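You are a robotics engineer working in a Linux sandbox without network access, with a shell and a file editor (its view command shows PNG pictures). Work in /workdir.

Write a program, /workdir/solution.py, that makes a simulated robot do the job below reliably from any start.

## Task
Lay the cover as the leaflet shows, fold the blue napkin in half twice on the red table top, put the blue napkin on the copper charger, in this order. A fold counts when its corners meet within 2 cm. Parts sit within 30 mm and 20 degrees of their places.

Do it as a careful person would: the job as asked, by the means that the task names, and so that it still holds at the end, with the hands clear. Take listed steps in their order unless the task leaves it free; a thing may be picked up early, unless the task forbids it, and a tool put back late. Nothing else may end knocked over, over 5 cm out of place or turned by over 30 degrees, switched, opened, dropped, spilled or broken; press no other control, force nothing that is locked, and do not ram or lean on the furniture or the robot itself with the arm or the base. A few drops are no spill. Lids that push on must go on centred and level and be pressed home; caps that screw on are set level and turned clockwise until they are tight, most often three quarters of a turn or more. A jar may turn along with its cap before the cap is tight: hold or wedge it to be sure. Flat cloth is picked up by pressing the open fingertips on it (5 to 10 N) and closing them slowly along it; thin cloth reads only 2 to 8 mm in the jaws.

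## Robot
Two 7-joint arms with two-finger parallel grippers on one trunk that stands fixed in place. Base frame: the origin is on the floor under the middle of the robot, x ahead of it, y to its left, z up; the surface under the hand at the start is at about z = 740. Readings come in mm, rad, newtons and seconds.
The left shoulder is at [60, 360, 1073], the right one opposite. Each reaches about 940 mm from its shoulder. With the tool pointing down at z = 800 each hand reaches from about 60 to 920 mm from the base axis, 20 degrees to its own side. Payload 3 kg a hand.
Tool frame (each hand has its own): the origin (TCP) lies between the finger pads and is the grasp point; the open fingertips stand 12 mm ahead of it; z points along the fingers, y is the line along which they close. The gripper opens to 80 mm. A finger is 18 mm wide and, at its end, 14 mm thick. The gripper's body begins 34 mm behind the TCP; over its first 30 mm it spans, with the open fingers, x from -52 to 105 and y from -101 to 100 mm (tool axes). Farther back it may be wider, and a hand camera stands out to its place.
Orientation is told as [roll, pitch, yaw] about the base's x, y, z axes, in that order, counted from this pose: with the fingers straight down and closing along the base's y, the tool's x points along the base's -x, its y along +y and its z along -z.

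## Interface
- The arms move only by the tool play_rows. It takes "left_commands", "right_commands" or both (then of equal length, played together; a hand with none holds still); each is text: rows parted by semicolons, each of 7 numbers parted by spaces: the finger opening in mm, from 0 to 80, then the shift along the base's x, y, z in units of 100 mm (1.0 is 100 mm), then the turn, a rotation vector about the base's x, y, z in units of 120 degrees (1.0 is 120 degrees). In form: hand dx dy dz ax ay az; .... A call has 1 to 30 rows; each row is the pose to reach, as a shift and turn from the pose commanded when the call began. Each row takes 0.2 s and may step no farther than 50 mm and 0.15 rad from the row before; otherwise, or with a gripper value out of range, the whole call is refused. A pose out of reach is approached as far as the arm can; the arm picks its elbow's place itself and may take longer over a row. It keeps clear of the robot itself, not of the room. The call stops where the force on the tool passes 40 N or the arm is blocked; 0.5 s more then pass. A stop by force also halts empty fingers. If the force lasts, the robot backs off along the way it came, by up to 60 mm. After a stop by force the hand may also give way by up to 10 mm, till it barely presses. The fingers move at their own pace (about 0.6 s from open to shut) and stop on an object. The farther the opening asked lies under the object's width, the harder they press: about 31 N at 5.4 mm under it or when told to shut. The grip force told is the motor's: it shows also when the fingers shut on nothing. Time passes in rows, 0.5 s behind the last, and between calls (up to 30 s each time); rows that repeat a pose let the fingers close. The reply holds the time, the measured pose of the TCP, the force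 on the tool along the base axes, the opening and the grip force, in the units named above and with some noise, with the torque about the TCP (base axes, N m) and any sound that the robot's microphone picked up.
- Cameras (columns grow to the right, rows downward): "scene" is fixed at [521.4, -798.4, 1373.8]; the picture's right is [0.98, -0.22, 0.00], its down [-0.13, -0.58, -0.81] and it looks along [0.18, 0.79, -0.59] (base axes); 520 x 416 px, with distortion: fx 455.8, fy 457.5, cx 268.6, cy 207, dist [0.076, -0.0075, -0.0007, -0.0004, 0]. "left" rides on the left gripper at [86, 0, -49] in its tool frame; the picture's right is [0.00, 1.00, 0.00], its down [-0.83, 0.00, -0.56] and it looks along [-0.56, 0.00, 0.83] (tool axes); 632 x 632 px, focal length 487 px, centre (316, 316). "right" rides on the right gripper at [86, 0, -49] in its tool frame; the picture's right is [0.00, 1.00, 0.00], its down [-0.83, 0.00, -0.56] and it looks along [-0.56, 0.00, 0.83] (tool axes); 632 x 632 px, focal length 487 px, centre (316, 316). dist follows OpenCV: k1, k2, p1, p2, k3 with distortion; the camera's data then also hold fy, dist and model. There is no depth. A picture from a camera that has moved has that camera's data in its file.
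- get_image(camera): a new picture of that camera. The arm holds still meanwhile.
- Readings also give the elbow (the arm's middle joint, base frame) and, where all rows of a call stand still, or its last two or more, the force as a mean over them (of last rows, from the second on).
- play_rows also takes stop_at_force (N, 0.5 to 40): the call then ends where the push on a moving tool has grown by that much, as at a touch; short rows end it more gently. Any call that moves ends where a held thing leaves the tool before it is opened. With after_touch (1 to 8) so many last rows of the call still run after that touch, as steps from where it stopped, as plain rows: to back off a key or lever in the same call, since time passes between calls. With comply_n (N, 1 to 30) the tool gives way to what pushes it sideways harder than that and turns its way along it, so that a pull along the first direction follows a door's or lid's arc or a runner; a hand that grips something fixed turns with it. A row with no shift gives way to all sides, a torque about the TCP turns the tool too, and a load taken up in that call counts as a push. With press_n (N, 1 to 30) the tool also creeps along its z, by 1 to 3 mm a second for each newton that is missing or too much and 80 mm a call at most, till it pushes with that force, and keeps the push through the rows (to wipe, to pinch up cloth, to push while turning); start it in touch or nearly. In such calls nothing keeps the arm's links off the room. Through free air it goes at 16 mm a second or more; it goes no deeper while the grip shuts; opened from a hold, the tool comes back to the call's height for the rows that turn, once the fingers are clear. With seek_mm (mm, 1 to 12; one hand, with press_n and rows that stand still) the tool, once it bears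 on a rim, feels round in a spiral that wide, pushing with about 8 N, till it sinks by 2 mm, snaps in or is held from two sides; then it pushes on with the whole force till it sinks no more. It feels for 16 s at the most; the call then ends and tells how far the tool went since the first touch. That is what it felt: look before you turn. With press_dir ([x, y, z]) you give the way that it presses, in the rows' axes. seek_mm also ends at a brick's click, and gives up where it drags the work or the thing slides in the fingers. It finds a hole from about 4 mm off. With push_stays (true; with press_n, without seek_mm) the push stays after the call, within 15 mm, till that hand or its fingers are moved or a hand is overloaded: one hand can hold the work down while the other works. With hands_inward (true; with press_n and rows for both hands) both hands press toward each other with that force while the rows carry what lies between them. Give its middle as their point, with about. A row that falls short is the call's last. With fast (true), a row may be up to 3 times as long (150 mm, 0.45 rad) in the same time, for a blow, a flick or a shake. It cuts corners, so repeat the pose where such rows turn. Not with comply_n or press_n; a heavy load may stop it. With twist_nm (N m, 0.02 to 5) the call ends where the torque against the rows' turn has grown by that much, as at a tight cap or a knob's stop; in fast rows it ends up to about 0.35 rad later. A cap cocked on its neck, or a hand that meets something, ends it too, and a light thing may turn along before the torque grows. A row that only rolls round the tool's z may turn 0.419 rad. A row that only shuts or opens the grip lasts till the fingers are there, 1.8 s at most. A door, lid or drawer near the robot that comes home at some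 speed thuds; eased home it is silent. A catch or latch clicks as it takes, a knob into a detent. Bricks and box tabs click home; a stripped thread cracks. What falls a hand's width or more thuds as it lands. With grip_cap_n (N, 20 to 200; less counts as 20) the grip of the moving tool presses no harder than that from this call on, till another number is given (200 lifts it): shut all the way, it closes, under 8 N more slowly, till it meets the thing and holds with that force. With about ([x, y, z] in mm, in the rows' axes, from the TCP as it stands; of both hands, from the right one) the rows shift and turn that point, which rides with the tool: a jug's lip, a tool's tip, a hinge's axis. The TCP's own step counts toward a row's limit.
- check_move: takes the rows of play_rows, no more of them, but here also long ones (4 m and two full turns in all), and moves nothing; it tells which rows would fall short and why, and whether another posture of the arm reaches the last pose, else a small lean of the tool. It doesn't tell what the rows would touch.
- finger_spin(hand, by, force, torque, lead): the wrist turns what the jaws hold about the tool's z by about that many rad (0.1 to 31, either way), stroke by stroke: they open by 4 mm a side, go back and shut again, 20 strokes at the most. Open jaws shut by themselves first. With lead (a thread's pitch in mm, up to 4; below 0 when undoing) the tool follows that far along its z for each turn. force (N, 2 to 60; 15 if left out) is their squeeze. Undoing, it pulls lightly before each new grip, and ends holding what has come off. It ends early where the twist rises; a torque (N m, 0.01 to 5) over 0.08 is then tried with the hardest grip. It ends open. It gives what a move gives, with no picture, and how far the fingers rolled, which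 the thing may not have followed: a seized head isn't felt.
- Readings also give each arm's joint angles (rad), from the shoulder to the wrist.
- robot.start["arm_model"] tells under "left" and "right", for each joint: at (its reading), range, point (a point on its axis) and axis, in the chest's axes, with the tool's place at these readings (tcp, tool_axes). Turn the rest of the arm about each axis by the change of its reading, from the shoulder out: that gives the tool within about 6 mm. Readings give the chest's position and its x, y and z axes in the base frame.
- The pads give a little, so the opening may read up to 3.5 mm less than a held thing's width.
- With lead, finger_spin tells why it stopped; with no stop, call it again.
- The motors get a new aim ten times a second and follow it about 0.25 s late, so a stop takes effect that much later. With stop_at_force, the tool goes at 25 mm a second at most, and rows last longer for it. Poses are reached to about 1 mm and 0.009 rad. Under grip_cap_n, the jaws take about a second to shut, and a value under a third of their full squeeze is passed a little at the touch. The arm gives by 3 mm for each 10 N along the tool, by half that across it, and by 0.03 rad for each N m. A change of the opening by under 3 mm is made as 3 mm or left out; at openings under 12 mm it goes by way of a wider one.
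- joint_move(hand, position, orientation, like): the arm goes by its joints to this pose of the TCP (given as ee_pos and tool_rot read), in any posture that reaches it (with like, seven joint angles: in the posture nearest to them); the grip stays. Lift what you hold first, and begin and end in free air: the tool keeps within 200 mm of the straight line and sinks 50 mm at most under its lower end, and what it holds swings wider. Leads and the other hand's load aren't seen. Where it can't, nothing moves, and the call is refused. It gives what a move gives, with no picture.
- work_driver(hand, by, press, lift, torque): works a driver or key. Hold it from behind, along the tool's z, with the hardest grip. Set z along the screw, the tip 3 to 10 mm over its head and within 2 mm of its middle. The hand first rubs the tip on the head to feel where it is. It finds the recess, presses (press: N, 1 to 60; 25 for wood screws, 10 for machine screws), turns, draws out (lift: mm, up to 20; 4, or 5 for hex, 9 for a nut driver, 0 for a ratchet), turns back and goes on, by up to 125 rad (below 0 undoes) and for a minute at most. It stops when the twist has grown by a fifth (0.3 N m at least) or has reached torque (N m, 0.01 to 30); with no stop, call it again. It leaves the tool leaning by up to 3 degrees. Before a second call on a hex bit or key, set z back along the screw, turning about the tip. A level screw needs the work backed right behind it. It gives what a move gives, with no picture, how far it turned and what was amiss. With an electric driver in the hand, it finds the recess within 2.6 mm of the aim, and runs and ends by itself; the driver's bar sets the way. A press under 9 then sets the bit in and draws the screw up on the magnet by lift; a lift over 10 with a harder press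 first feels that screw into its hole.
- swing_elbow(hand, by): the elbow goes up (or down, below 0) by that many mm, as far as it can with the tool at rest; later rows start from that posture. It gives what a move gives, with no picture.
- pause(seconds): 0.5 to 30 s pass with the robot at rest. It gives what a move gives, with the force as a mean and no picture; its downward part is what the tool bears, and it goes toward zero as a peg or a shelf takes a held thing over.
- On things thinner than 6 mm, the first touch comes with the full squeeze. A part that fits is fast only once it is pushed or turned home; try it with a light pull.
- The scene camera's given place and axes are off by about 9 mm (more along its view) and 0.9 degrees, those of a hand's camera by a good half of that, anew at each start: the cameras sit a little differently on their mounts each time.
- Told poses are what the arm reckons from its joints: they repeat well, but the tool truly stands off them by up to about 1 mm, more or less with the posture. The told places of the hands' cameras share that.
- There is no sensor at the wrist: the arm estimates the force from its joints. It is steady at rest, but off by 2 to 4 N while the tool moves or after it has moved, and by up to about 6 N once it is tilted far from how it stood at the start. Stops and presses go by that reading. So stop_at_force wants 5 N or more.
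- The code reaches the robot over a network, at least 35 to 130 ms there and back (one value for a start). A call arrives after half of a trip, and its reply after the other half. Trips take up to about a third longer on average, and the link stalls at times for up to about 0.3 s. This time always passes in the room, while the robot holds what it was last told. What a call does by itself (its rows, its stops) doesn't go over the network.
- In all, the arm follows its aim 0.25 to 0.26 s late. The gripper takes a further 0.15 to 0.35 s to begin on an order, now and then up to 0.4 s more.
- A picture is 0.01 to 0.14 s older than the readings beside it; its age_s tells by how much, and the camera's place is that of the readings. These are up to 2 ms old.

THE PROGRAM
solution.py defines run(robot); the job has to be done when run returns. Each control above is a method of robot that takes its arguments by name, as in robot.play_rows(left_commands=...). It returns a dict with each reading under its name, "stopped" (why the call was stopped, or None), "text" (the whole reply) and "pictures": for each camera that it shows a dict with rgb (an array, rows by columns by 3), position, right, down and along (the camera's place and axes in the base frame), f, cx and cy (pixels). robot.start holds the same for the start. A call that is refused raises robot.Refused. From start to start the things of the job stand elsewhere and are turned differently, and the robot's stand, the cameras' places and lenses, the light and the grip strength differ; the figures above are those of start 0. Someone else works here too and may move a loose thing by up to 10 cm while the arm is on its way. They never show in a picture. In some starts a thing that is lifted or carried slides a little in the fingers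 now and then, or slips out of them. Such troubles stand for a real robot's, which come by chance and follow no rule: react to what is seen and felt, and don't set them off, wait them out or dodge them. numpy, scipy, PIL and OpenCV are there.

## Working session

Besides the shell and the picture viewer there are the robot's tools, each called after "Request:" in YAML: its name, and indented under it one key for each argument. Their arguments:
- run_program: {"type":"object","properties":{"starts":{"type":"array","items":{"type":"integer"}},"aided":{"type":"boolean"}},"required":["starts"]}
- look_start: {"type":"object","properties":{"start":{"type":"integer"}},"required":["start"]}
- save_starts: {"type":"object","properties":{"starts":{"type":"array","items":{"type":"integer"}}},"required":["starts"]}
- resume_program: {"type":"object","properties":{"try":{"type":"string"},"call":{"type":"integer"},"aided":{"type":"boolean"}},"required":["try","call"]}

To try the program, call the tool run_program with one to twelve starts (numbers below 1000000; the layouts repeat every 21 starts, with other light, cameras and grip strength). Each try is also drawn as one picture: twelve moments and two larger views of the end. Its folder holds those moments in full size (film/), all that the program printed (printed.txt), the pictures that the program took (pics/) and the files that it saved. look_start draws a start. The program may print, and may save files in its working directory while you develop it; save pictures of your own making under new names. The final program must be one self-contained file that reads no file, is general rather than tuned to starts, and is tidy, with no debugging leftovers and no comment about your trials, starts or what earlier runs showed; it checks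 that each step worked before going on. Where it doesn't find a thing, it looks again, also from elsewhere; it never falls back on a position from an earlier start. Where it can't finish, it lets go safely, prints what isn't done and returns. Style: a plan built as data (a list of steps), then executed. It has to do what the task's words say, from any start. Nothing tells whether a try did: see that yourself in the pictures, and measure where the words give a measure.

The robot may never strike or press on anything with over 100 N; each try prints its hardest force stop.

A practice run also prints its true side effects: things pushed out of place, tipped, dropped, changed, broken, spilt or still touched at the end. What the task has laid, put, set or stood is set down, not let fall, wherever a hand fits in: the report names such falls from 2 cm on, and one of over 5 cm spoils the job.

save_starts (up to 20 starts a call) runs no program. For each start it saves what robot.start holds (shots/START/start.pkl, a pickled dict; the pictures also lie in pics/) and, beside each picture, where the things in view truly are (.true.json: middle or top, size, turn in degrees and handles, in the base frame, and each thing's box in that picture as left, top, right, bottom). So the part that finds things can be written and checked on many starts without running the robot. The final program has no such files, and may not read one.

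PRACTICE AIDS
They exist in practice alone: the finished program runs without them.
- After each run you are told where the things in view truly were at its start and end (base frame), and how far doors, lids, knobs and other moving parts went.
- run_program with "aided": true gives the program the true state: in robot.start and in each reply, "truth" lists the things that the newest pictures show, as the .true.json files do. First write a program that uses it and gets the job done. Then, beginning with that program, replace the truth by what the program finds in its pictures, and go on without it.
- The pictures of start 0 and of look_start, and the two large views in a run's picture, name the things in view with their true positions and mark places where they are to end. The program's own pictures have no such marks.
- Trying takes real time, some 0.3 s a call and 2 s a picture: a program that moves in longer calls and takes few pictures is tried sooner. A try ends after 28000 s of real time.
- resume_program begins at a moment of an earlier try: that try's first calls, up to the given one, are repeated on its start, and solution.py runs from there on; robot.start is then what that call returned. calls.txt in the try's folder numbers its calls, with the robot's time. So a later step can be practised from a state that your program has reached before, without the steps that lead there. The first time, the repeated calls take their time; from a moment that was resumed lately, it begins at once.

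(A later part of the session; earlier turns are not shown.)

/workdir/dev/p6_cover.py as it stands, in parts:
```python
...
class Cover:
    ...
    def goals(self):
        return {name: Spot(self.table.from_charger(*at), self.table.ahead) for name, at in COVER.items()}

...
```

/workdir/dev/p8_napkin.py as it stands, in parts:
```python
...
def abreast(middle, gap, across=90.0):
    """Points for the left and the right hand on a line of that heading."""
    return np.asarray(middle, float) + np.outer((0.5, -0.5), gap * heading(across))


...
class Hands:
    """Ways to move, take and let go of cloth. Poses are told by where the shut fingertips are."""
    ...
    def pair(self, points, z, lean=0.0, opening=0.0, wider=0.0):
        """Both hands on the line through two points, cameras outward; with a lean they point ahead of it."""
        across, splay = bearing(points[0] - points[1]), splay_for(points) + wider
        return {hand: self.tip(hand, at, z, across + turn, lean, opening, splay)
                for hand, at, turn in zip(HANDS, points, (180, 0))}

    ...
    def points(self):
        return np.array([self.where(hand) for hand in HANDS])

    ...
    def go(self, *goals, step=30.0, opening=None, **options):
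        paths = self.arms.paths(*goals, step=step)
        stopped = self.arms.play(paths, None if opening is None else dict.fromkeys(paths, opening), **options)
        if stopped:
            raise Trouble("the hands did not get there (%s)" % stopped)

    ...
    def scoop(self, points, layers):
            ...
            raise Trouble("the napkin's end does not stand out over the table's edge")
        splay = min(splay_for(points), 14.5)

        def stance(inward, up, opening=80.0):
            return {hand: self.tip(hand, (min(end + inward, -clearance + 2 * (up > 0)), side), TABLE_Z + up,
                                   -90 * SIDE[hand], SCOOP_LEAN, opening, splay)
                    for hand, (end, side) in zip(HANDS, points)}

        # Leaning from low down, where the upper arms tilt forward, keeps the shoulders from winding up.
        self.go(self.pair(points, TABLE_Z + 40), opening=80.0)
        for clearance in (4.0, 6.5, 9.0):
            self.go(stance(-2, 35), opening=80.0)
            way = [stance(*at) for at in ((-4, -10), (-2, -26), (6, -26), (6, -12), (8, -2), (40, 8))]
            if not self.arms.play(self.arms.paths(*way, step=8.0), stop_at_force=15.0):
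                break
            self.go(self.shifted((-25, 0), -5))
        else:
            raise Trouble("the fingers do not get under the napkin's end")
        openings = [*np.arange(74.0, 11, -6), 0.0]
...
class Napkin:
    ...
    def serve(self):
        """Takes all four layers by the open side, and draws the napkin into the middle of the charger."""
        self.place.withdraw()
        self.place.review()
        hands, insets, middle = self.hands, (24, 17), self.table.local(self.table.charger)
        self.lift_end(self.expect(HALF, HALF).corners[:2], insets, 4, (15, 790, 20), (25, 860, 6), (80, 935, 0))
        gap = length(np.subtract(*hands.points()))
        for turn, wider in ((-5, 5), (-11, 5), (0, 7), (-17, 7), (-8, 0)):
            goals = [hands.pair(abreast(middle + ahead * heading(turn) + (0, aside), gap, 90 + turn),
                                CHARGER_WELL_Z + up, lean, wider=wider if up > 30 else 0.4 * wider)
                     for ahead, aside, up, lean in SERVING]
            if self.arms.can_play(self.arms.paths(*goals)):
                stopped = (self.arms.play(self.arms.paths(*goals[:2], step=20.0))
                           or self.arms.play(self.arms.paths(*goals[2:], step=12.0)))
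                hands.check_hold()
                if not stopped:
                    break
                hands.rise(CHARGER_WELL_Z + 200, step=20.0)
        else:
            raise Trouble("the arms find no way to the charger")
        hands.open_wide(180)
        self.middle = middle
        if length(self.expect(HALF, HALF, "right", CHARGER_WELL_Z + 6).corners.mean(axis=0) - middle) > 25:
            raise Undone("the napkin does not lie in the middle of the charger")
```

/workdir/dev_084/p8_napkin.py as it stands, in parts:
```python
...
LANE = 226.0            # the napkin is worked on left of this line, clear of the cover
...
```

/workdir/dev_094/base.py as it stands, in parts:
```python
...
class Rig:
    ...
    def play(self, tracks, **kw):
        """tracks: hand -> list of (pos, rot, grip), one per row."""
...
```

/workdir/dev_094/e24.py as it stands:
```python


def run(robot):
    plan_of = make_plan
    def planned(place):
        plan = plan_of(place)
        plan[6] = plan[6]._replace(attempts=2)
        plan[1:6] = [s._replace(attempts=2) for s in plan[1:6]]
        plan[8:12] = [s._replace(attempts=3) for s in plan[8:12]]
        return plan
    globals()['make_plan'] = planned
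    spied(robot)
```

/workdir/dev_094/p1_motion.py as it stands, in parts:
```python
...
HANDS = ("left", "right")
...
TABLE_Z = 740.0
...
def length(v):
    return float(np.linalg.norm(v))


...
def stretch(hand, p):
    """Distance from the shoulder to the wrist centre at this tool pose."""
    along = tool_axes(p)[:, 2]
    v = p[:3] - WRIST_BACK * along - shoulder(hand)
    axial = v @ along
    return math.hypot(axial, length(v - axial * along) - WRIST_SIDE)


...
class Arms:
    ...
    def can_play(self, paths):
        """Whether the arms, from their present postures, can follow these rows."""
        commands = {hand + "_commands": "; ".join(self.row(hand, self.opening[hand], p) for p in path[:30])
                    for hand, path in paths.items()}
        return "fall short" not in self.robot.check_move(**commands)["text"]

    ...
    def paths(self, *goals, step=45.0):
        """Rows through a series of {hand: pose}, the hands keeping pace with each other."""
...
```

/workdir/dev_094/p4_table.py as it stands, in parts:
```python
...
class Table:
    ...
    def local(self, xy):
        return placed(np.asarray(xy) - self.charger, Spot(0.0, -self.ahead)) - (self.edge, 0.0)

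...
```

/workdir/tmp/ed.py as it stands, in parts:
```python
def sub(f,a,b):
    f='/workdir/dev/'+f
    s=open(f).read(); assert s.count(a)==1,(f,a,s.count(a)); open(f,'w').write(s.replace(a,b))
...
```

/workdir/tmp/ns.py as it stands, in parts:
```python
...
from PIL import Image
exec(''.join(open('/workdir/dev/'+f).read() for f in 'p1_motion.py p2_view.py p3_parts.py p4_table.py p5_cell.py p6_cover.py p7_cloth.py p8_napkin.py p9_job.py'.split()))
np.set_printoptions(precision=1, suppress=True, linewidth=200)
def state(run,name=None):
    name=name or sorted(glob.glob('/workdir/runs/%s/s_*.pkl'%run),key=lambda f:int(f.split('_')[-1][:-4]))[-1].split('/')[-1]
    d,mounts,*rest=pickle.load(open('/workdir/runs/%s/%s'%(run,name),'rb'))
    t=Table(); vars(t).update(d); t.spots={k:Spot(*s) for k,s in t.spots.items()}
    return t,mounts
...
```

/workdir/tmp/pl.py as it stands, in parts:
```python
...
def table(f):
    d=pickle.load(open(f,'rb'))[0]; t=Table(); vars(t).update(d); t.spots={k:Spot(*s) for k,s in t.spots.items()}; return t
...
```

```bash
cd /workdir; cut -c1-420 runs/095_start9008/log.txt | grep -E "STOP|==|can|look"; grep -B1 -A4 "\], \[.*" runs/095_start9008/q.txt | sed -n '12,200p' | cut -c1-185 | awk 'NR<8 || (NR>26 && NR<115)'
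```

```text
== 8 fold the napkin in half  call 0 T 498
  look 504 [[19, 567], [21, 238], [337, 227], [342, 566]] size 320 334 turn -1 miss [2, 5, 11, 9] fill 0.93
  look 584 [[-15, 432], [-13, 267], [326, 269], [324, 432]] size 339 163 turn 0 miss [4, 4, 4, 3] fill 0.99
== 9 fold it in half again  call 40 T 584
  look 585 [[-14, 432], [-13, 267], [327, 269], [325, 432]] size 339 163 turn 0 miss [4, 4, 4, 3] fill 0.99
  look 644 [[12, 434], [11, 265], [179, 265], [182, 431]] size 169 167 turn -1 miss [2, 3, 2, 3] fill 0.98
== 10 turn its open side to the edge  call 76 T 644
  look 646 [[13, 433], [12, 264], [180, 266], [182, 431]] size 169 167 turn -0 miss [2, 4, 2, 3] fill 0.98
   STOP 659.4 stopped in row 7 (left hand): the arm was blocked (arm near the other arm); the commanded pose is now the measured one [] {'left': ([574, 270, 754, 0, 0, -96], [654, 205, 753, 0, 0, -150], [279, 258, 1293]), 'right': ([525, 86, 754, 0, 0, 84], [475, 137, 753, 0, 0, 30], [309, -219, 1230])}
== 10 turn its open side to the edge  call 88 T 673
  look 675 [[19, 439], [7, 270], [175, 260], [188, 424]] size 169 167 turn -5 miss [2, 4, 3, 3] fill 0.98
  look 705 [[-1, 377], [83, 231], [228, 312], [146, 460]] size 168 169 turn 29 miss [3, 2, 3, 3] fill 0.98
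  look 732 [[33, 423], [35, 257], [202, 257], [202, 424]] size 168 167 turn -0 miss [4, 2, 2, 2] fill 0.99
== 11 put the napkin on the charger  call 112 T 732
  look 747 [[33, 423], [35, 257], [202, 257], [202, 424]] size 168 167 turn -0 miss [4, 2, 2, 2] fill 0.99
   can True [[141, 343, 1389], [248, -273, 1325]] 
  look 812 [[122, 99], [111, -70], [278, -80], [290, 87]] size 168 168 turn -4 miss [5, 3, 3, 7] fill 0.97
== 12 check the cover at the end  call 146 T 812
== 13 take the hands away  call 148 T 814
15 525 ([460, 367, 806, 30, 0, -90], [-1.5, 0.7, 1.2, 2.7, -2.4, 0.5, 0.1]) ([466, 97, 805, -30, 0, 90], [1.2, 0.6, -0.4, 2.1, -0.9, 0.3, 0.2]) 
16 530 ([478, 368, 780, 30, 0, -90], [-1.4, 0.8, 1.1, 2.6, -2.4, 0.6, 0.1]) ([478, 98, 778, -30, 0, 90], [1.2, 0.7, -0.4, 2.0, -0.9, 0.2, 0.2]) 
17 533 ([444, 367, 760, 30, 0, -90], [-1.5, 0.9, 1.0, 2.7, -2.5, 0.6, 0.2]) ([446, 98, 759, -30, 0, 90], [1.3, 0.7, -0.4, 2.1, -1.0, 0.2, 0.4]) 
18 538 ([531, 367, 1094, 0, 0, -90], [-1.8, 0.7, 2.0, 2.2, -0.6, 1.3, -1.1]) ([532, 99, 1092, 0, 0, 90], [0.6, 0.3, 0.3, 1.6, -0.1, 1.2, -0.7]) 
19 540 ([531, 367, 1094, 0, 0, -90], [-2.7, 0.3, 2.7, 2.3, -0.1, 1.1, -1.5]) ([532, 98, 1092, 0, 0, 90], [0.6, 0.3, 0.3, 1.6, -0.1, 1.2, -0.7]) 
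19 540 ([531, 367, 1094, 0, 0, -90], [-2.7, 0.3, 2.7, 2.3, -0.1, 1.1, -1.5]) ([532, 98, 1092, 0, 0, 90], [0.6, 0.3, 0.3, 1.6, -0.1, 1.2, -0.7]) 
20 541 ([531, 362, 1094, 0, 0, -90], [-2.7, 0.3, 2.7, 2.3, -0.1, 1.1, -1.5]) ([531, 103, 1093, 0, 0, 90], [0.6, 0.3, 0.3, 1.6, -0.1, 1.2, -0.7]) 
44 590 ([442, 378, 893, 0, 0, -90], [-0.6, -0.2, 0.5, 2.8, 0.2, 0.5, -1.7]) ([442, 59, 892, 0, 0, 90], [0.5, 0.3, 0.3, 2.2, -0.2, 0.7, -0.6]) 
45 591 ([443, 249, 882, 0, -16, -90], [-0.3, -0.1, 0.6, 2.7, 0.7, 0.5, -1.9]) ([443, 109, 882, 0, -16, 90], [0.4, 0.4, 0.4, 2.2, 0.0, 0.4, -0.8]) 
48 593 ([484, 243, 802, 0, -17, -89], [-0.3, 0.3, 0.5, 2.6, 0.5, 0.2, -1.9]) ([486, 118, 802, 0, -17, 91], [0.4, 0.7, 0.4, 2.0, -0.0, 0.3, -0.8]) 
49 594 ([484, 243, 757, 0, -17, -89], [-0.3, 0.5, 0.5, 2.6, 0.5, 0.1, -1.9]) ([487, 118, 757, 0, -17, 91], [0.5, 0.8, 0.3, 2.0, -0.1, 0.2, -0.8]) 
50 596 ([484, 243, 756, 0, -17, -89], [-0.3, 0.5, 0.5, 2.6, 0.5, 0.1, -1.9]) ([486, 119, 756, 0, -17, 91], [0.5, 0.8, 0.3, 2.0, -0.1, 0.2, -0.8]) 
51 597 ([482, 242, 756, 0, -17, -90], [-0.3, 0.5, 0.5, 2.6, 0.5, 0.1, -1.9]) ([481, 119, 756, 0, -17, 90], [0.5, 0.8, 0.3, 2.0, -0.1, 0.2, -0.8]) 
52 598 ([482, 243, 804, 0, -17, -90], [-0.3, 0.3, 0.5, 2.6, 0.5, 0.3, -1.9]) ([480, 118, 804, 0, -17, 90], [0.4, 0.7, 0.4, 2.0, -0.0, 0.3, -0.8]) 
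53 599 ([438, 249, 881, 0, -16, -90], [-0.4, -0.1, 0.6, 2.7, 0.7, 0.5, -1.9]) ([439, 111, 882, 0, -16, 90], [0.4, 0.4, 0.5, 2.2, 0.0, 0.4, -0.8]) 
56 601 ([433, 240, 792, 0, -17, -90], [-0.3, 0.3, 0.6, 2.7, 0.7, 0.2, -2.0]) ([434, 114, 792, 0, -17, 90], [0.5, 0.6, 0.4, 2.1, -0.1, 0.2, -0.7]) 
57 606 ([460, 245, 804, 30, -15, -90], [-1.3, 0.9, 1.1, 2.6, -2.4, 0.5, 0.5]) ([461, 110, 804, -30, -14, 90], [1.5, 0.7, -0.6, 2.2, -0.1, -0.2, -0.3]) 
58 610 ([478, 244, 778, 30, -15, -90], [-1.2, 0.9, 1.0, 2.5, -2.5, 0.5, 0.4]) ([478, 110, 778, -30, -14, 90], [1.4, 0.8, -0.5, 2.2, -0.1, -0.2, -0.3]) 
59 614 ([445, 240, 760, 30, -15, -90], [-1.2, 1.0, 1.0, 2.6, -2.6, 0.6, 0.5]) ([446, 115, 760, -30, -14, 90], [1.5, 0.8, -0.6, 2.2, -0.0, -0.2, -0.3]) 
60 616 ([431, 241, 927, 0, -17, -90], [-1.7, 0.8, 1.7, 2.7, -0.8, 0.7, -0.8]) ([431, 114, 926, 0, -17, 90], [0.4, 0.3, 0.5, 2.2, 0.1, 0.5, -0.8]) 
61 619 ([431, 241, 927, 0, -17, -90], [-2.6, 0.2, 2.8, 2.8, 0.4, 0.6, -1.7]) ([431, 114, 927, 0, -17, 90], [0.4, 0.3, 0.5, 2.2, 0.1, 0.4, -0.8]) 
61 619 ([431, 241, 927, 0, -17, -90], [-2.6, 0.2, 2.8, 2.8, 0.4, 0.6, -1.7]) ([431, 114, 927, 0, -17, 90], [0.4, 0.3, 0.5, 2.2, 0.1, 0.4, -0.8]) 
62 620 ([478, 240, 916, 15, -17, -90], [-2.3, 0.1, 2.7, 2.8, 0.7, 0.2, -1.9]) ([479, 114, 916, -15, -17, 90], [0.6, 0.4, 0.2, 2.2, -0.3, 0.2, -0.5]) 
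65 622 ([418, 240, 927, 0, -17, -90], [-2.4, 0.3, 2.6, 2.8, 0.2, 0.5, -1.5]) ([419, 114, 927, 0, -17, 90], [0.4, 0.3, 0.5, 2.2, 0.1, 0.4, -0.8]) 
66 624 ([478, 240, 917, 15, -17, -90], [-2.0, 0.2, 2.3, 2.8, 0.5, 0.2, -1.8]) ([479, 114, 917, -15, -17, 90], [0.6, 0.4, 0.2, 2.2, -0.3, 0.2, -0.5]) 
69 629 ([608, 238, 770, -15, -17, -90], [-2.3, -0.8, 2.4, 1.9, 1.0, 1.1, -2.1]) ([606, 112, 770, 15, -17, 89], [0.3, 1.0, 0.5, 1.4, -0.0, 0.9, -1.0]) 
70 630 ([608, 239, 770, -15, -17, -90], [-2.3, -0.8, 2.4, 1.9, 1.0, 1.1, -2.1]) ([607, 112, 770, 15, -17, 89], [0.3, 1.0, 0.5, 1.4, -0.0, 0.9, -1.0]) 
71 632 ([608, 239, 774, -15, -17, -90], [-2.3, -0.8, 2.4, 1.9, 1.0, 1.1, -2.1]) ([607, 113, 775, 15, -17, 89], [0.3, 1.0, 0.5, 1.4, -0.0, 0.9, -1.0]) 
72 633 ([620, 238, 776, -15, -17, -90], [-2.4, -0.8, 2.4, 1.9, 1.0, 1.1, -2.1]) ([619, 112, 776, 15, -17, 89], [0.3, 1.1, 0.5, 1.3, -0.0, 0.9, -1.0]) 
73 635 ([619, 239, 880, -15, -17, -90], [-2.3, -0.6, 2.3, 1.9, 0.8, 1.2, -2.0]) ([619, 112, 880, 15, -17, 89], [0.3, 0.9, 0.5, 1.4, 0.0, 1.0, -1.0]) 
74 640 ([619, 239, 880, -15, -17, -90], [-2.3, -0.6, 2.3, 1.9, 0.8, 1.2, -2.0]) ([431, -430, 1050, 0, 0, 0], [-0.4, -0.5, 0.2, 2.6, 0.1, 1.0, -0.3]) 
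75 644 ([552, 186, 1151, 0, 22, -11], [-1.6, -0.6, 1.6, 1.6, 0.5, 1.8, -0.2]) ([432, -430, 1051, 0, 0, 0], [-0.4, -0.5, 0.2, 2.6, 0.1, 1.0, -0.3]) 
77 646 ([550, 187, 1151, 0, 22, -12], [-1.6, -0.5, 1.6, 1.6, 0.5, 1.8, -0.2]) ([431, -430, 1051, 0, 0, 0], [-0.4, -0.5, 0.2, 2.6, 0.1, 1.0, -0.3]) 
79 647 ([550, 187, 1151, 0, 22, -12], [-1.6, -0.5, 1.6, 1.6, 0.5, 1.8, -0.2]) ([431, -430, 1051, 0, 0, 0], [-0.4, -0.5, 0.2, 2.6, 0.1, 1.0, -0.3]) 
80 651 ([547, 377, 892, 0, 0, -90], [-2.1, -0.3, 2.1, 2.4, 0.4, 0.6, -1.9]) ([549, 56, 893, 0, 0, 90], [0.2, 0.6, 0.5, 1.8, -0.4, 0.8, -0.6]) 
81 654 ([548, 284, 822, 0, 0, -90], [-2.1, -0.5, 2.4, 2.4, 0.7, 0.5, -1.9]) ([548, 71, 823, 0, 0, 90], [0.3, 0.7, 0.4, 1.8, -0.4, 0.7, -0.6]) 
82 655 ([563, 283, 761, 0, 0, -90], [-2.3, -0.6, 2.5, 2.3, 0.9, 0.5, -2.0]) ([533, 73, 762, 0, 0, 90], [0.4, 0.8, 0.4, 1.8, -0.5, 0.6, -0.5]) 
83 657 ([563, 283, 753, 0, 0, -90], [-2.2, -0.7, 2.5, 2.2, 0.9, 0.5, -2.1]) ([534, 73, 753, 0, 0, 90], [0.4, 0.8, 0.4, 1.8, -0.5, 0.6, -0.5]) 
84 659 ([574, 270, 754, 0, 0, -96], [-2.6, -0.6, 2.8, 2.3, 0.5, 0.4, -1.8]) ([525, 86, 754, 0, 0, 84], [0.4, 0.8, 0.4, 1.8, -0.5, 0.6, -0.4]) stopped in row 7 (left hand): 
85 661 ([575, 270, 879, 0, 0, -96], [-2.2, -0.3, 2.4, 2.3, 0.4, 0.6, -1.8]) ([526, 85, 880, 0, 0, 84], [0.3, 0.6, 0.5, 1.8, -0.4, 0.8, -0.5]) 
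86 664 ([430, 430, 1050, 0, 0, 0], [-2.4, 0.7, 2.3, 2.6, -0.6, 1.2, 0.3]) ([525, 86, 880, 0, 0, 84], [0.3, 0.6, 0.5, 1.8, -0.4, 0.8, -0.5]) 
87 669 ([430, 430, 1050, 0, 0, 0], [-0.1, -0.5, -0.1, 2.6, -0.1, 1.0, -0.1]) ([525, 86, 880, 0, 0, 84], [0.3, 0.6, 0.5, 1.8, -0.4, 0.8, -0.5]) 
88 673 ([430, 430, 1050, 0, 0, 0], [-0.1, -0.5, -0.1, 2.6, -0.1, 1.0, -0.1]) ([430, -430, 1050, 0, 0, 0], [-0.3, -0.5, 0.1, 2.6, 0.0, 1.0, -0.2]) 
89 675 ([566, 180, 1151, 0, 22, -11], [0.2, 0.2, 0.2, 1.6, 0.0, 1.8, 0.1]) ([430, -430, 1050, 0, 0, 0], [-0.3, -0.5, 0.1, 2.6, 0.0, 1.0, -0.2]) 
91 676 ([566, 180, 1151, 0, 22, -11], [0.2, 0.2, 0.2, 1.6, 0.0, 1.8, 0.1]) ([430, -430, 1050, 0, 0, 0], [-0.3, -0.5, 0.1, 2.6, 0.0, 1.0, -0.2]) 
92 681 ([561, 376, 892, 0, 0, -95], [-0.1, 0.2, 0.1, 2.4, -0.0, 0.6, -1.7]) ([536, 57, 892, 0, 0, 85], [0.3, 0.5, 0.5, 1.9, -0.3, 0.8, -0.6]) 
93 683 ([557, 284, 822, 0, 0, -95], [0.0, 0.3, 0.1, 2.4, -0.1, 0.4, -1.4]) ([540, 71, 822, 0, 0, 85], [0.3, 0.7, 0.4, 1.8, -0.4, 0.7, -0.5]) 
94 685 ([572, 282, 761, 0, 0, -95], [0.1, 0.5, 0.1, 2.3, -0.1, 0.3, -1.4]) ([526, 73, 761, 0, 0, 85], [0.4, 0.8, 0.4, 1.8, -0.5, 0.6, -0.5]) 
95 686 ([572, 281, 753, 0, 0, -95], [0.1, 0.5, 0.1, 2.3, -0.1, 0.3, -1.4]) ([525, 73, 753, 0, 0, 85], [0.4, 0.8, 0.4, 1.8, -0.5, 0.6, -0.4]) 
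96 694 ([656, 198, 753, 0, 0, -155], [-0.5, 1.0, 0.8, 1.8, -1.0, 0.8, -1.8]) ([473, 143, 753, 0, 0, 26], [0.7, 0.8, 0.2, 1.8, -0.2, 0.6, 0.6]) 
97 696 ([666, 202, 842, 0, 0, -155], [-0.6, 0.9, 1.0, 1.9, -0.9, 0.9, -1.9]) ([464, 139, 842, 0, 0, 26], [0.7, 0.6, 0.2, 1.9, -0.2, 0.7, 0.6]) 
98 699 ([564, 321, 892, 0, 0, -90], [-1.1, 0.4, 1.1, 2.3, -0.6, 0.7, -1.1]) ([565, 21, 892, 0, 0, 90], [0.3, 0.5, 0.4, 1.9, -0.3, 0.8, -0.8]) 
99 702 ([564, 321, 892, 0, 0, -90], [-1.1, 0.4, 1.1, 2.3, -0.6, 0.7, -1.1]) ([430, -431, 1050, 0, 0, 0], [-0.2, -0.5, 0.0, 2.6, 0.0, 1.0, -0.2]) 
100 705 ([566, 180, 1151, 0, 22, -11], [-0.6, 0.3, 1.1, 1.6, -0.2, 1.8, 0.3]) ([430, -431, 1050, 0, 0, 0], [-0.2, -0.5, 0.0, 2.6, 0.0, 1.0, -0.2]) 
102 707 ([567, 180, 1151, 0, 22, -12], [-0.6, 0.3, 1.1, 1.6, -0.2, 1.8, 0.3]) ([430, -431, 1050, 0, 0, 0], [-0.2, -0.5, 0.0, 2.6, 0.0, 1.0, -0.2]) 
103 710 ([487, 354, 892, 0, 0, -61], [-0.9, -0.0, 0.9, 2.6, 0.1, 0.5, -1.1]) ([644, 75, 892, 0, 0, 120], [0.3, 0.8, 0.4, 1.4, -0.4, 1.0, -1.3]) 
104 712 ([512, 268, 822, 0, 0, -60], [-0.6, 0.4, 0.7, 2.5, -0.5, 0.4, -0.5]) ([618, 82, 822, 0, 0, 120], [0.4, 0.9, 0.4, 1.5, -0.4, 0.9, -1.2]) 
105 714 ([526, 275, 761, 0, 0, -60], [-0.4, 0.5, 0.5, 2.4, -0.8, 0.4, -0.3]) ([604, 75, 761, 0, 0, 120], [0.4, 0.9, 0.4, 1.5, -0.4, 0.8, -1.2]) 
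106 715 ([526, 274, 753, 0, 0, -60], [-0.4, 0.6, 0.5, 2.4, -0.8, 0.4, -0.3]) ([604, 75, 753, 0, 0, 120], [0.4, 1.0, 0.4, 1.5, -0.4, 0.7, -1.2]) 
107 721 ([586, 264, 753, 0, 0, -94], [-0.5, 0.7, 0.6, 2.2, -0.8, 0.5, -0.9]) ([544, 77, 753, 0, 0, 86], [0.5, 0.8, 0.3, 1.8, -0.3, 0.6, -0.6]) 
108 724 ([586, 274, 842, 0, 0, -94], [-0.7, 0.5, 0.8, 2.2, -0.6, 0.6, -1.0]) ([542, 67, 842, 0, 0, 86], [0.4, 0.6, 0.3, 1.8, -0.3, 0.7, -0.6]) 
109 725 ([564, 320, 893, 0, 0, -90], [-0.9, 0.3, 1.0, 2.4, -0.4, 0.7, -1.2]) ([564, 20, 892, 0, 0, 90], [0.3, 0.5, 0.3, 1.9, -0.2, 0.8, -0.8]) 
110 729 ([565, 321, 892, 0, 0, -90], [-0.9, 0.3, 1.0, 2.4, -0.4, 0.7, -1.2]) ([431, -430, 1050, 0, 0, 0], [-0.2, -0.5, -0.0, 2.6, -0.0, 1.0, -0.2]) 
111 732 ([566, 180, 1151, 0, 22, -12], [-0.5, 0.3, 1.0, 1.6, -0.2, 1.8, 0.3]) ([431, -430, 1050, 0, 0, 0], [-0.2, -0.5, 0.0, 2.6, -0.0, 1.0, -0.2]) 
113 736 ([431, 430, 1050, 0, 0, 0], [-0.8, -0.6, 0.6, 2.6, 0.4, 1.1, -0.5]) ([431, -430, 1050, 0, 0, 0], [-0.2, -0.5, 0.0, 2.6, -0.0, 1.0, -0.2]) 
114 737 ([430, 430, 1050, 0, 0, 0], [-0.1, -0.5, -0.1, 2.6, -0.1, 1.0, -0.1]) ([431, -430, 1050, 0, 0, 0], [-0.2, -0.5, 0.0, 2.6, -0.0, 1.0, -0.2]) 
115 740 ([430, 430, 1050, 0, 0, 0], [-0.1, -0.5, -0.1, 2.6, -0.1, 1.0, -0.1]) ([628, -186, 1143, 0, 15, 10], [0.1, 0.3, 0.3, 1.5, -0.0, 1.7, 0.2]) 
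117 744 ([431, 430, 1050, 0, 0, 0], [-0.1, -0.5, -0.1, 2.6, -0.1, 1.0, -0.1]) ([431, -430, 1050, 0, 0, 0], [-0.2, -0.5, -0.0, 2.6, -0.0, 1.0, -0.2]) 
118 747 ([571, 179, 1151, 0, 22, -11], [0.2, 0.2, 0.2, 1.6, 0.0, 1.8, 0.2]) ([431, -430, 1050, 0, 0, 0], [-0.2, -0.5, -0.0, 2.6, -0.0, 1.0, -0.2]) 
120 749 ([570, 179, 1151, 0, 22, -11], [0.2, 0.2, 0.2, 1.6, 0.0, 1.8, 0.2]) ([430, -431, 1050, 0, 0, 0], [-0.2, -0.5, -0.0, 2.6, -0.0, 1.0, -0.2]) 
121 752 ([531, 370, 892, 0, 0, -89], [-0.0, 0.1, 0.0, 2.5, -0.0, 0.6, -1.6]) ([536, 49, 892, 0, 0, 91], [0.4, 0.5, 0.4, 1.9, -0.2, 0.8, -0.7]) 
122 754 ([532, 234, 802, 0, -16, -89], [-0.1, 0.4, 0.3, 2.4, 0.5, 0.3, -1.8]) ([534, 105, 802, 0, -16, 91], [0.3, 0.7, 0.4, 1.9, -0.2, 0.4, -0.8]) 
123 756 ([532, 234, 758, 0, -16, -89], [-0.1, 0.5, 0.3, 2.4, 0.5, 0.2, -1.9]) ([534, 105, 757, 0, -16, 91], [0.4, 0.8, 0.4, 1.9, -0.2, 0.3, -0.8]) 
124 757 ([532, 234, 758, 0, -16, -89], [-0.1, 0.5, 0.3, 2.4, 0.5, 0.2, -1.9]) ([534, 105, 757, 0, -16, 91], [0.4, 0.8, 0.4, 1.9, -0.2, 0.3, -0.8]) 
125 759 ([481, 234, 756, 0, -17, -90], [-0.2, 0.5, 0.5, 2.5, 0.6, 0.1, -2.0]) ([482, 105, 757, 0, -17, 90], [0.4, 0.8, 0.4, 2.0, -0.2, 0.2, -0.7]) 
126 760 ([480, 234, 805, 0, -17, -90], [-0.2, 0.3, 0.5, 2.6, 0.6, 0.3, -1.9]) ([480, 105, 804, 0, -17, 90], [0.4, 0.7, 0.4, 2.1, -0.2, 0.3, -0.7]) 
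127 761 ([438, 240, 881, 0, -16, -90], [-0.2, -0.1, 0.5, 2.7, 0.7, 0.5, -1.9]) ([439, 98, 882, 0, -16, 90], [0.3, 0.4, 0.6, 2.2, -0.1, 0.4, -0.7]) 
130 763 ([435, 231, 792, 0, -16, -91], [-0.2, 0.3, 0.5, 2.7, 0.8, 0.2, -2.1]) ([434, 103, 792, 0, -16, 89], [0.4, 0.6, 0.4, 2.2, -0.2, 0.2, -0.7]) 
131 767 ([462, 236, 804, 30, -14, -90], [1.7, 0.7, -1.1, 2.6, 2.4, 0.6, -3.0]) ([460, 100, 805, -30, -15, 90], [1.5, 0.7, -0.6, 2.3, -0.2, -0.2, -0.2]) 
132 773 ([478, 236, 777, 30, -15, -90], [1.4, 0.7, -0.9, 2.5, 2.5, 0.5, -3.2]) ([478, 98, 777, -30, -15, 90], [1.4, 0.8, -0.6, 2.2, -0.2, -0.2, -0.2]) 
133 776 ([446, 231, 762, 31, -14, -90], [1.5, 0.7, -0.9, 2.6, 2.6, 0.6, -3.3]) ([446, 103, 760, -30, -14, 90], [1.5, 0.8, -0.6, 2.2, -0.2, -0.3, -0.2]) 
134 779 ([531, 233, 946, 0, -16, -90], [1.4, -0.0, -1.2, 2.4, 0.4, 0.7, -1.7]) ([531, 103, 947, 0, -16, 90], [0.2, 0.5, 0.6, 1.9, -0.0, 0.6, -0.8]) 
135 780 ([531, 232, 946, 0, -16, -90], [1.4, -0.0, -1.2, 2.4, 0.4, 0.7, -1.7]) ([532, 103, 947, 0, -16, 90], [0.2, 0.5, 0.6, 1.9, -0.0, 0.6, -0.8]) 
135 780 ([531, 232, 946, 0, -16, -90], [1.4, -0.0, -1.2, 2.4, 0.4, 0.7, -1.7]) ([532, 103, 947, 0, -16, 90], [0.2, 0.5, 0.6, 1.9, -0.0, 0.6, -0.8]) 
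137 786 ([738, -110, 945, 32, -21, -95], [0.9, 0.8, -0.4, 1.4, 0.7, 0.3, -1.4]) ([727, -238, 945, -32, -21, 85], [-0.4, 0.5, 0.5, 2.1, -0.0, -0.0, -1.3]) 
138 791 ([598, -98, 774, 24, -18, -95], [0.8, 0.8, -0.0, 1.8, 0.6, -0.1, -1.4]) ([587, -227, 775, -24, -18, 85], [-0.2, 0.6, 0.4, 2.4, 0.0, -0.4, -1.4]) 
139 792 ([598, -98, 775, 24, -18, -95], [0.8, 0.8, -0.0, 1.8, 0.6, -0.1, -1.4]) ([587, -227, 775, -24, -18, 85], [-0.2, 0.6, 0.4, 2.4, 0.0, -0.4, -1.4]) 
140 794 ([598, -98, 779, 24, -18, -95], [0.8, 0.8, -0.0, 1.8, 0.6, -0.1, -1.4]) ([587, -227, 779, -24, -18, 85], [-0.2, 0.6, 0.4, 2.4, 0.0, -0.4, -1.4]) 
141 795 ([585, -98, 780, 24, -18, -95], [0.8, 0.8, -0.0, 1.9, 0.6, -0.1, -1.4]) ([575, -227, 780, -24, -18, 85], [-0.2, 0.6, 0.4, 2.5, 0.0, -0.4, -1.4]) 
142 797 ([586, -98, 880, 24, -18, -95], [0.9, 0.6, -0.2, 2.0, 0.5, 0.1, -1.3]) ([575, -227, 880, -24, -18, 85], [-0.4, 0.3, 0.6, 2.6, -0.0, -0.2, -1.2]) 
143 802 ([431, 430, 1050, 0, 0, 0], [2.2, 0.6, -2.5, 2.6, 0.4, 1.1, -0.5]) ([575, -228, 880, -24, -18, 85], [-0.4, 0.3, 0.6, 2.6, -0.0, -0.2, -1.2]) 
144 807 ([430, 430, 1050, 0, 0, 0], [-0.1, -0.5, -0.1, 2.6, -0.1, 1.0, -0.1]) ([575, -227, 880, -24, -18, 85], [-0.4, 0.3, 0.6, 2.6, -0.0, -0.2, -1.2]) 
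145 812 ([430, 430, 1050, 0, 0, 0], [-0.1, -0.5, -0.1, 2.6, -0.1, 1.0, -0.1]) ([652, -178, 1151, 0, 22, 10], [0.4, 0.5, -0.1, 1.1, 0.1, 1.9, 0.1]) 
147 814 ([430, 430, 1050, 0, 0, 0], [-0.1, -0.5, -0.1, 2.6, -0.1, 1.0, -0.1]) ([629, -186, 1142, 0, 15, 10], [0.4, 0.3, -0.1, 1.5, 0.1, 1.7, 0.1]) 
149 819 ([430, 430, 1050, 0, 0, 0], [-0.1, -0.5, -0.1, 2.6, -0.1, 1.0, -0.1]) ([432, -429, 1050, 0, 0, 0], [0.2, -0.5, -0.3, 2.6, -0.2, 1.0, -0.0]) 
```

```bash
cd /workdir; cat > tmp/e.py <<'EOF'
exec(open('tmp/ed.py').read())
sub('p8_napkin.py','''        # Leaning from low down, where the upper arms tilt forward, keeps the shoulders from winding up.
        self.go(self.pair(points, TABLE_Z + 40), opening=80.0)
''','')
sub('p8_napkin.py','''        gap = length(np.subtract(*hands.points()))
        for turn, wider in ((-5, 5), (-11, 5), (0, 7), (-17, 7), (-8, 0)):
''','''        gap = length(np.subtract(*hands.points()))
        # A loop to the left unwinds the left shoulder, where it would else bring that elbow against the other arm.
        loop = [hands.pair(hands.points() + shift, 935) for shift in ((0, 110), (120, 70))]
        for (turn, wider), lead in itertools.product(((-5, 5), (-11, 5), (0, 7), (-17, 7), (-8, 0)), ([], loop)):
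''')
sub('p8_napkin.py','''            if self.arms.can_play(self.arms.paths(*goals)):
                stopped = (self.arms.play(self.arms.paths(*goals[:2], step=20.0))''','''            if self.arms.can_play(self.arms.paths(*lead, *goals)):
                stopped = (self.arms.play(self.arms.paths(*lead, *goals[:2], step=20.0))''')
EOF
python3 tmp/e.py; cat > tmp/t17.py <<'EOF'
exec(open('/workdir/tmp/ns.py').read())
for run in ('094_start9008','094_start9005','093_start8016'):
    t,m=state(run)
    h=Hands.__new__(Hands); h.table=t
    y=max(LANE+108,t.local((0,170))[1])
    pts=np.array([[80,y+64],[80,y-58.]])
    for sh in ((0,0),(0,110),(120,70)):
        g=h.pair(pts+sh,935); print(sh,[(g[k],int(stretch(k,g[k]))) for k in HANDS])
EOF
python3 tmp/t17.py
```

```text
(0, 0) [(array([531.1, 238.1, 946.5,   0. , -16.4, -89.9]), 393), (array([531.2, 109.3, 946.5,  -0. , -16.4,  90.1]), 541)]
(0, 110) [(array([530.9, 348.1, 946.5,   0. , -16.4, -89.9]), 392), (array([531.1, 219.3, 946.5,  -0. , -16.4,  90.1]), 618)]
(120, 70) [(array([651. , 308.2, 946.5,   0. , -16.4, -89.9]), 508), (array([651.1, 179.4, 946.5,  -0. , -16.4,  90.1]), 677)]
(0, 0) [(array([531.8, 236.9, 946.5,   0. , -16.4, -90.1]), 394), (array([531.7, 108.1, 946.5,  -0. , -16.4,  89.9]), 541)]
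(0, 110) [(array([531.9, 346.9, 946.5,   0. , -16.4, -90.1]), 393), (array([531.8, 218.1, 946.5,  -0. , -16.4,  89.9]), 618)]
(120, 70) [(array([651.9, 306.8, 946.5,   0. , -16.4, -90.1]), 509), (array([651.8, 178. , 946.5,  -0. , -16.4,  89.9]), 677)]
(0, 0) [(array([530.8, 331.4, 946.5,   0. , -16.4, -90.1]), 390), (array([530.5, 202.6, 946.5,  -0. , -16.4,  89.9]), 605)]
(0, 110) [(array([531. , 441.4, 946.5,   0. , -16.4, -90.1]), 411), (array([530.7, 312.6, 946.5,  -0. , -16.4,  89.9]), 689)]
(120, 70) [(array([650.9, 401.1, 946.5,   0. , -16.4, -90.1]), 517), (array([650.6, 270.8, 946. ,  -0. , -24. ,  89.9]), 721)]
```

```bash
cd /workdir; cat > tmp/e.py <<'EOF'
exec(open('tmp/ed.py').read())
sub('p8_napkin.py','''[hands.pair(hands.points() + shift, 935) for shift in ((0, 110), (120, 70))]''','''[hands.pair(abreast(self.table.local(xy), gap), 935) for xy in ((530, 290), (650, 245))]''')
EOF
python3 tmp/e.py; ./mk2.sh p9_job.py spy.py full.py e24.py; rm -rf dev_096; cp -r dev dev_096; python3 -c "import ast;ast.parse(open('solution.py').read())"
```

```text
2383 ../solution.py
```

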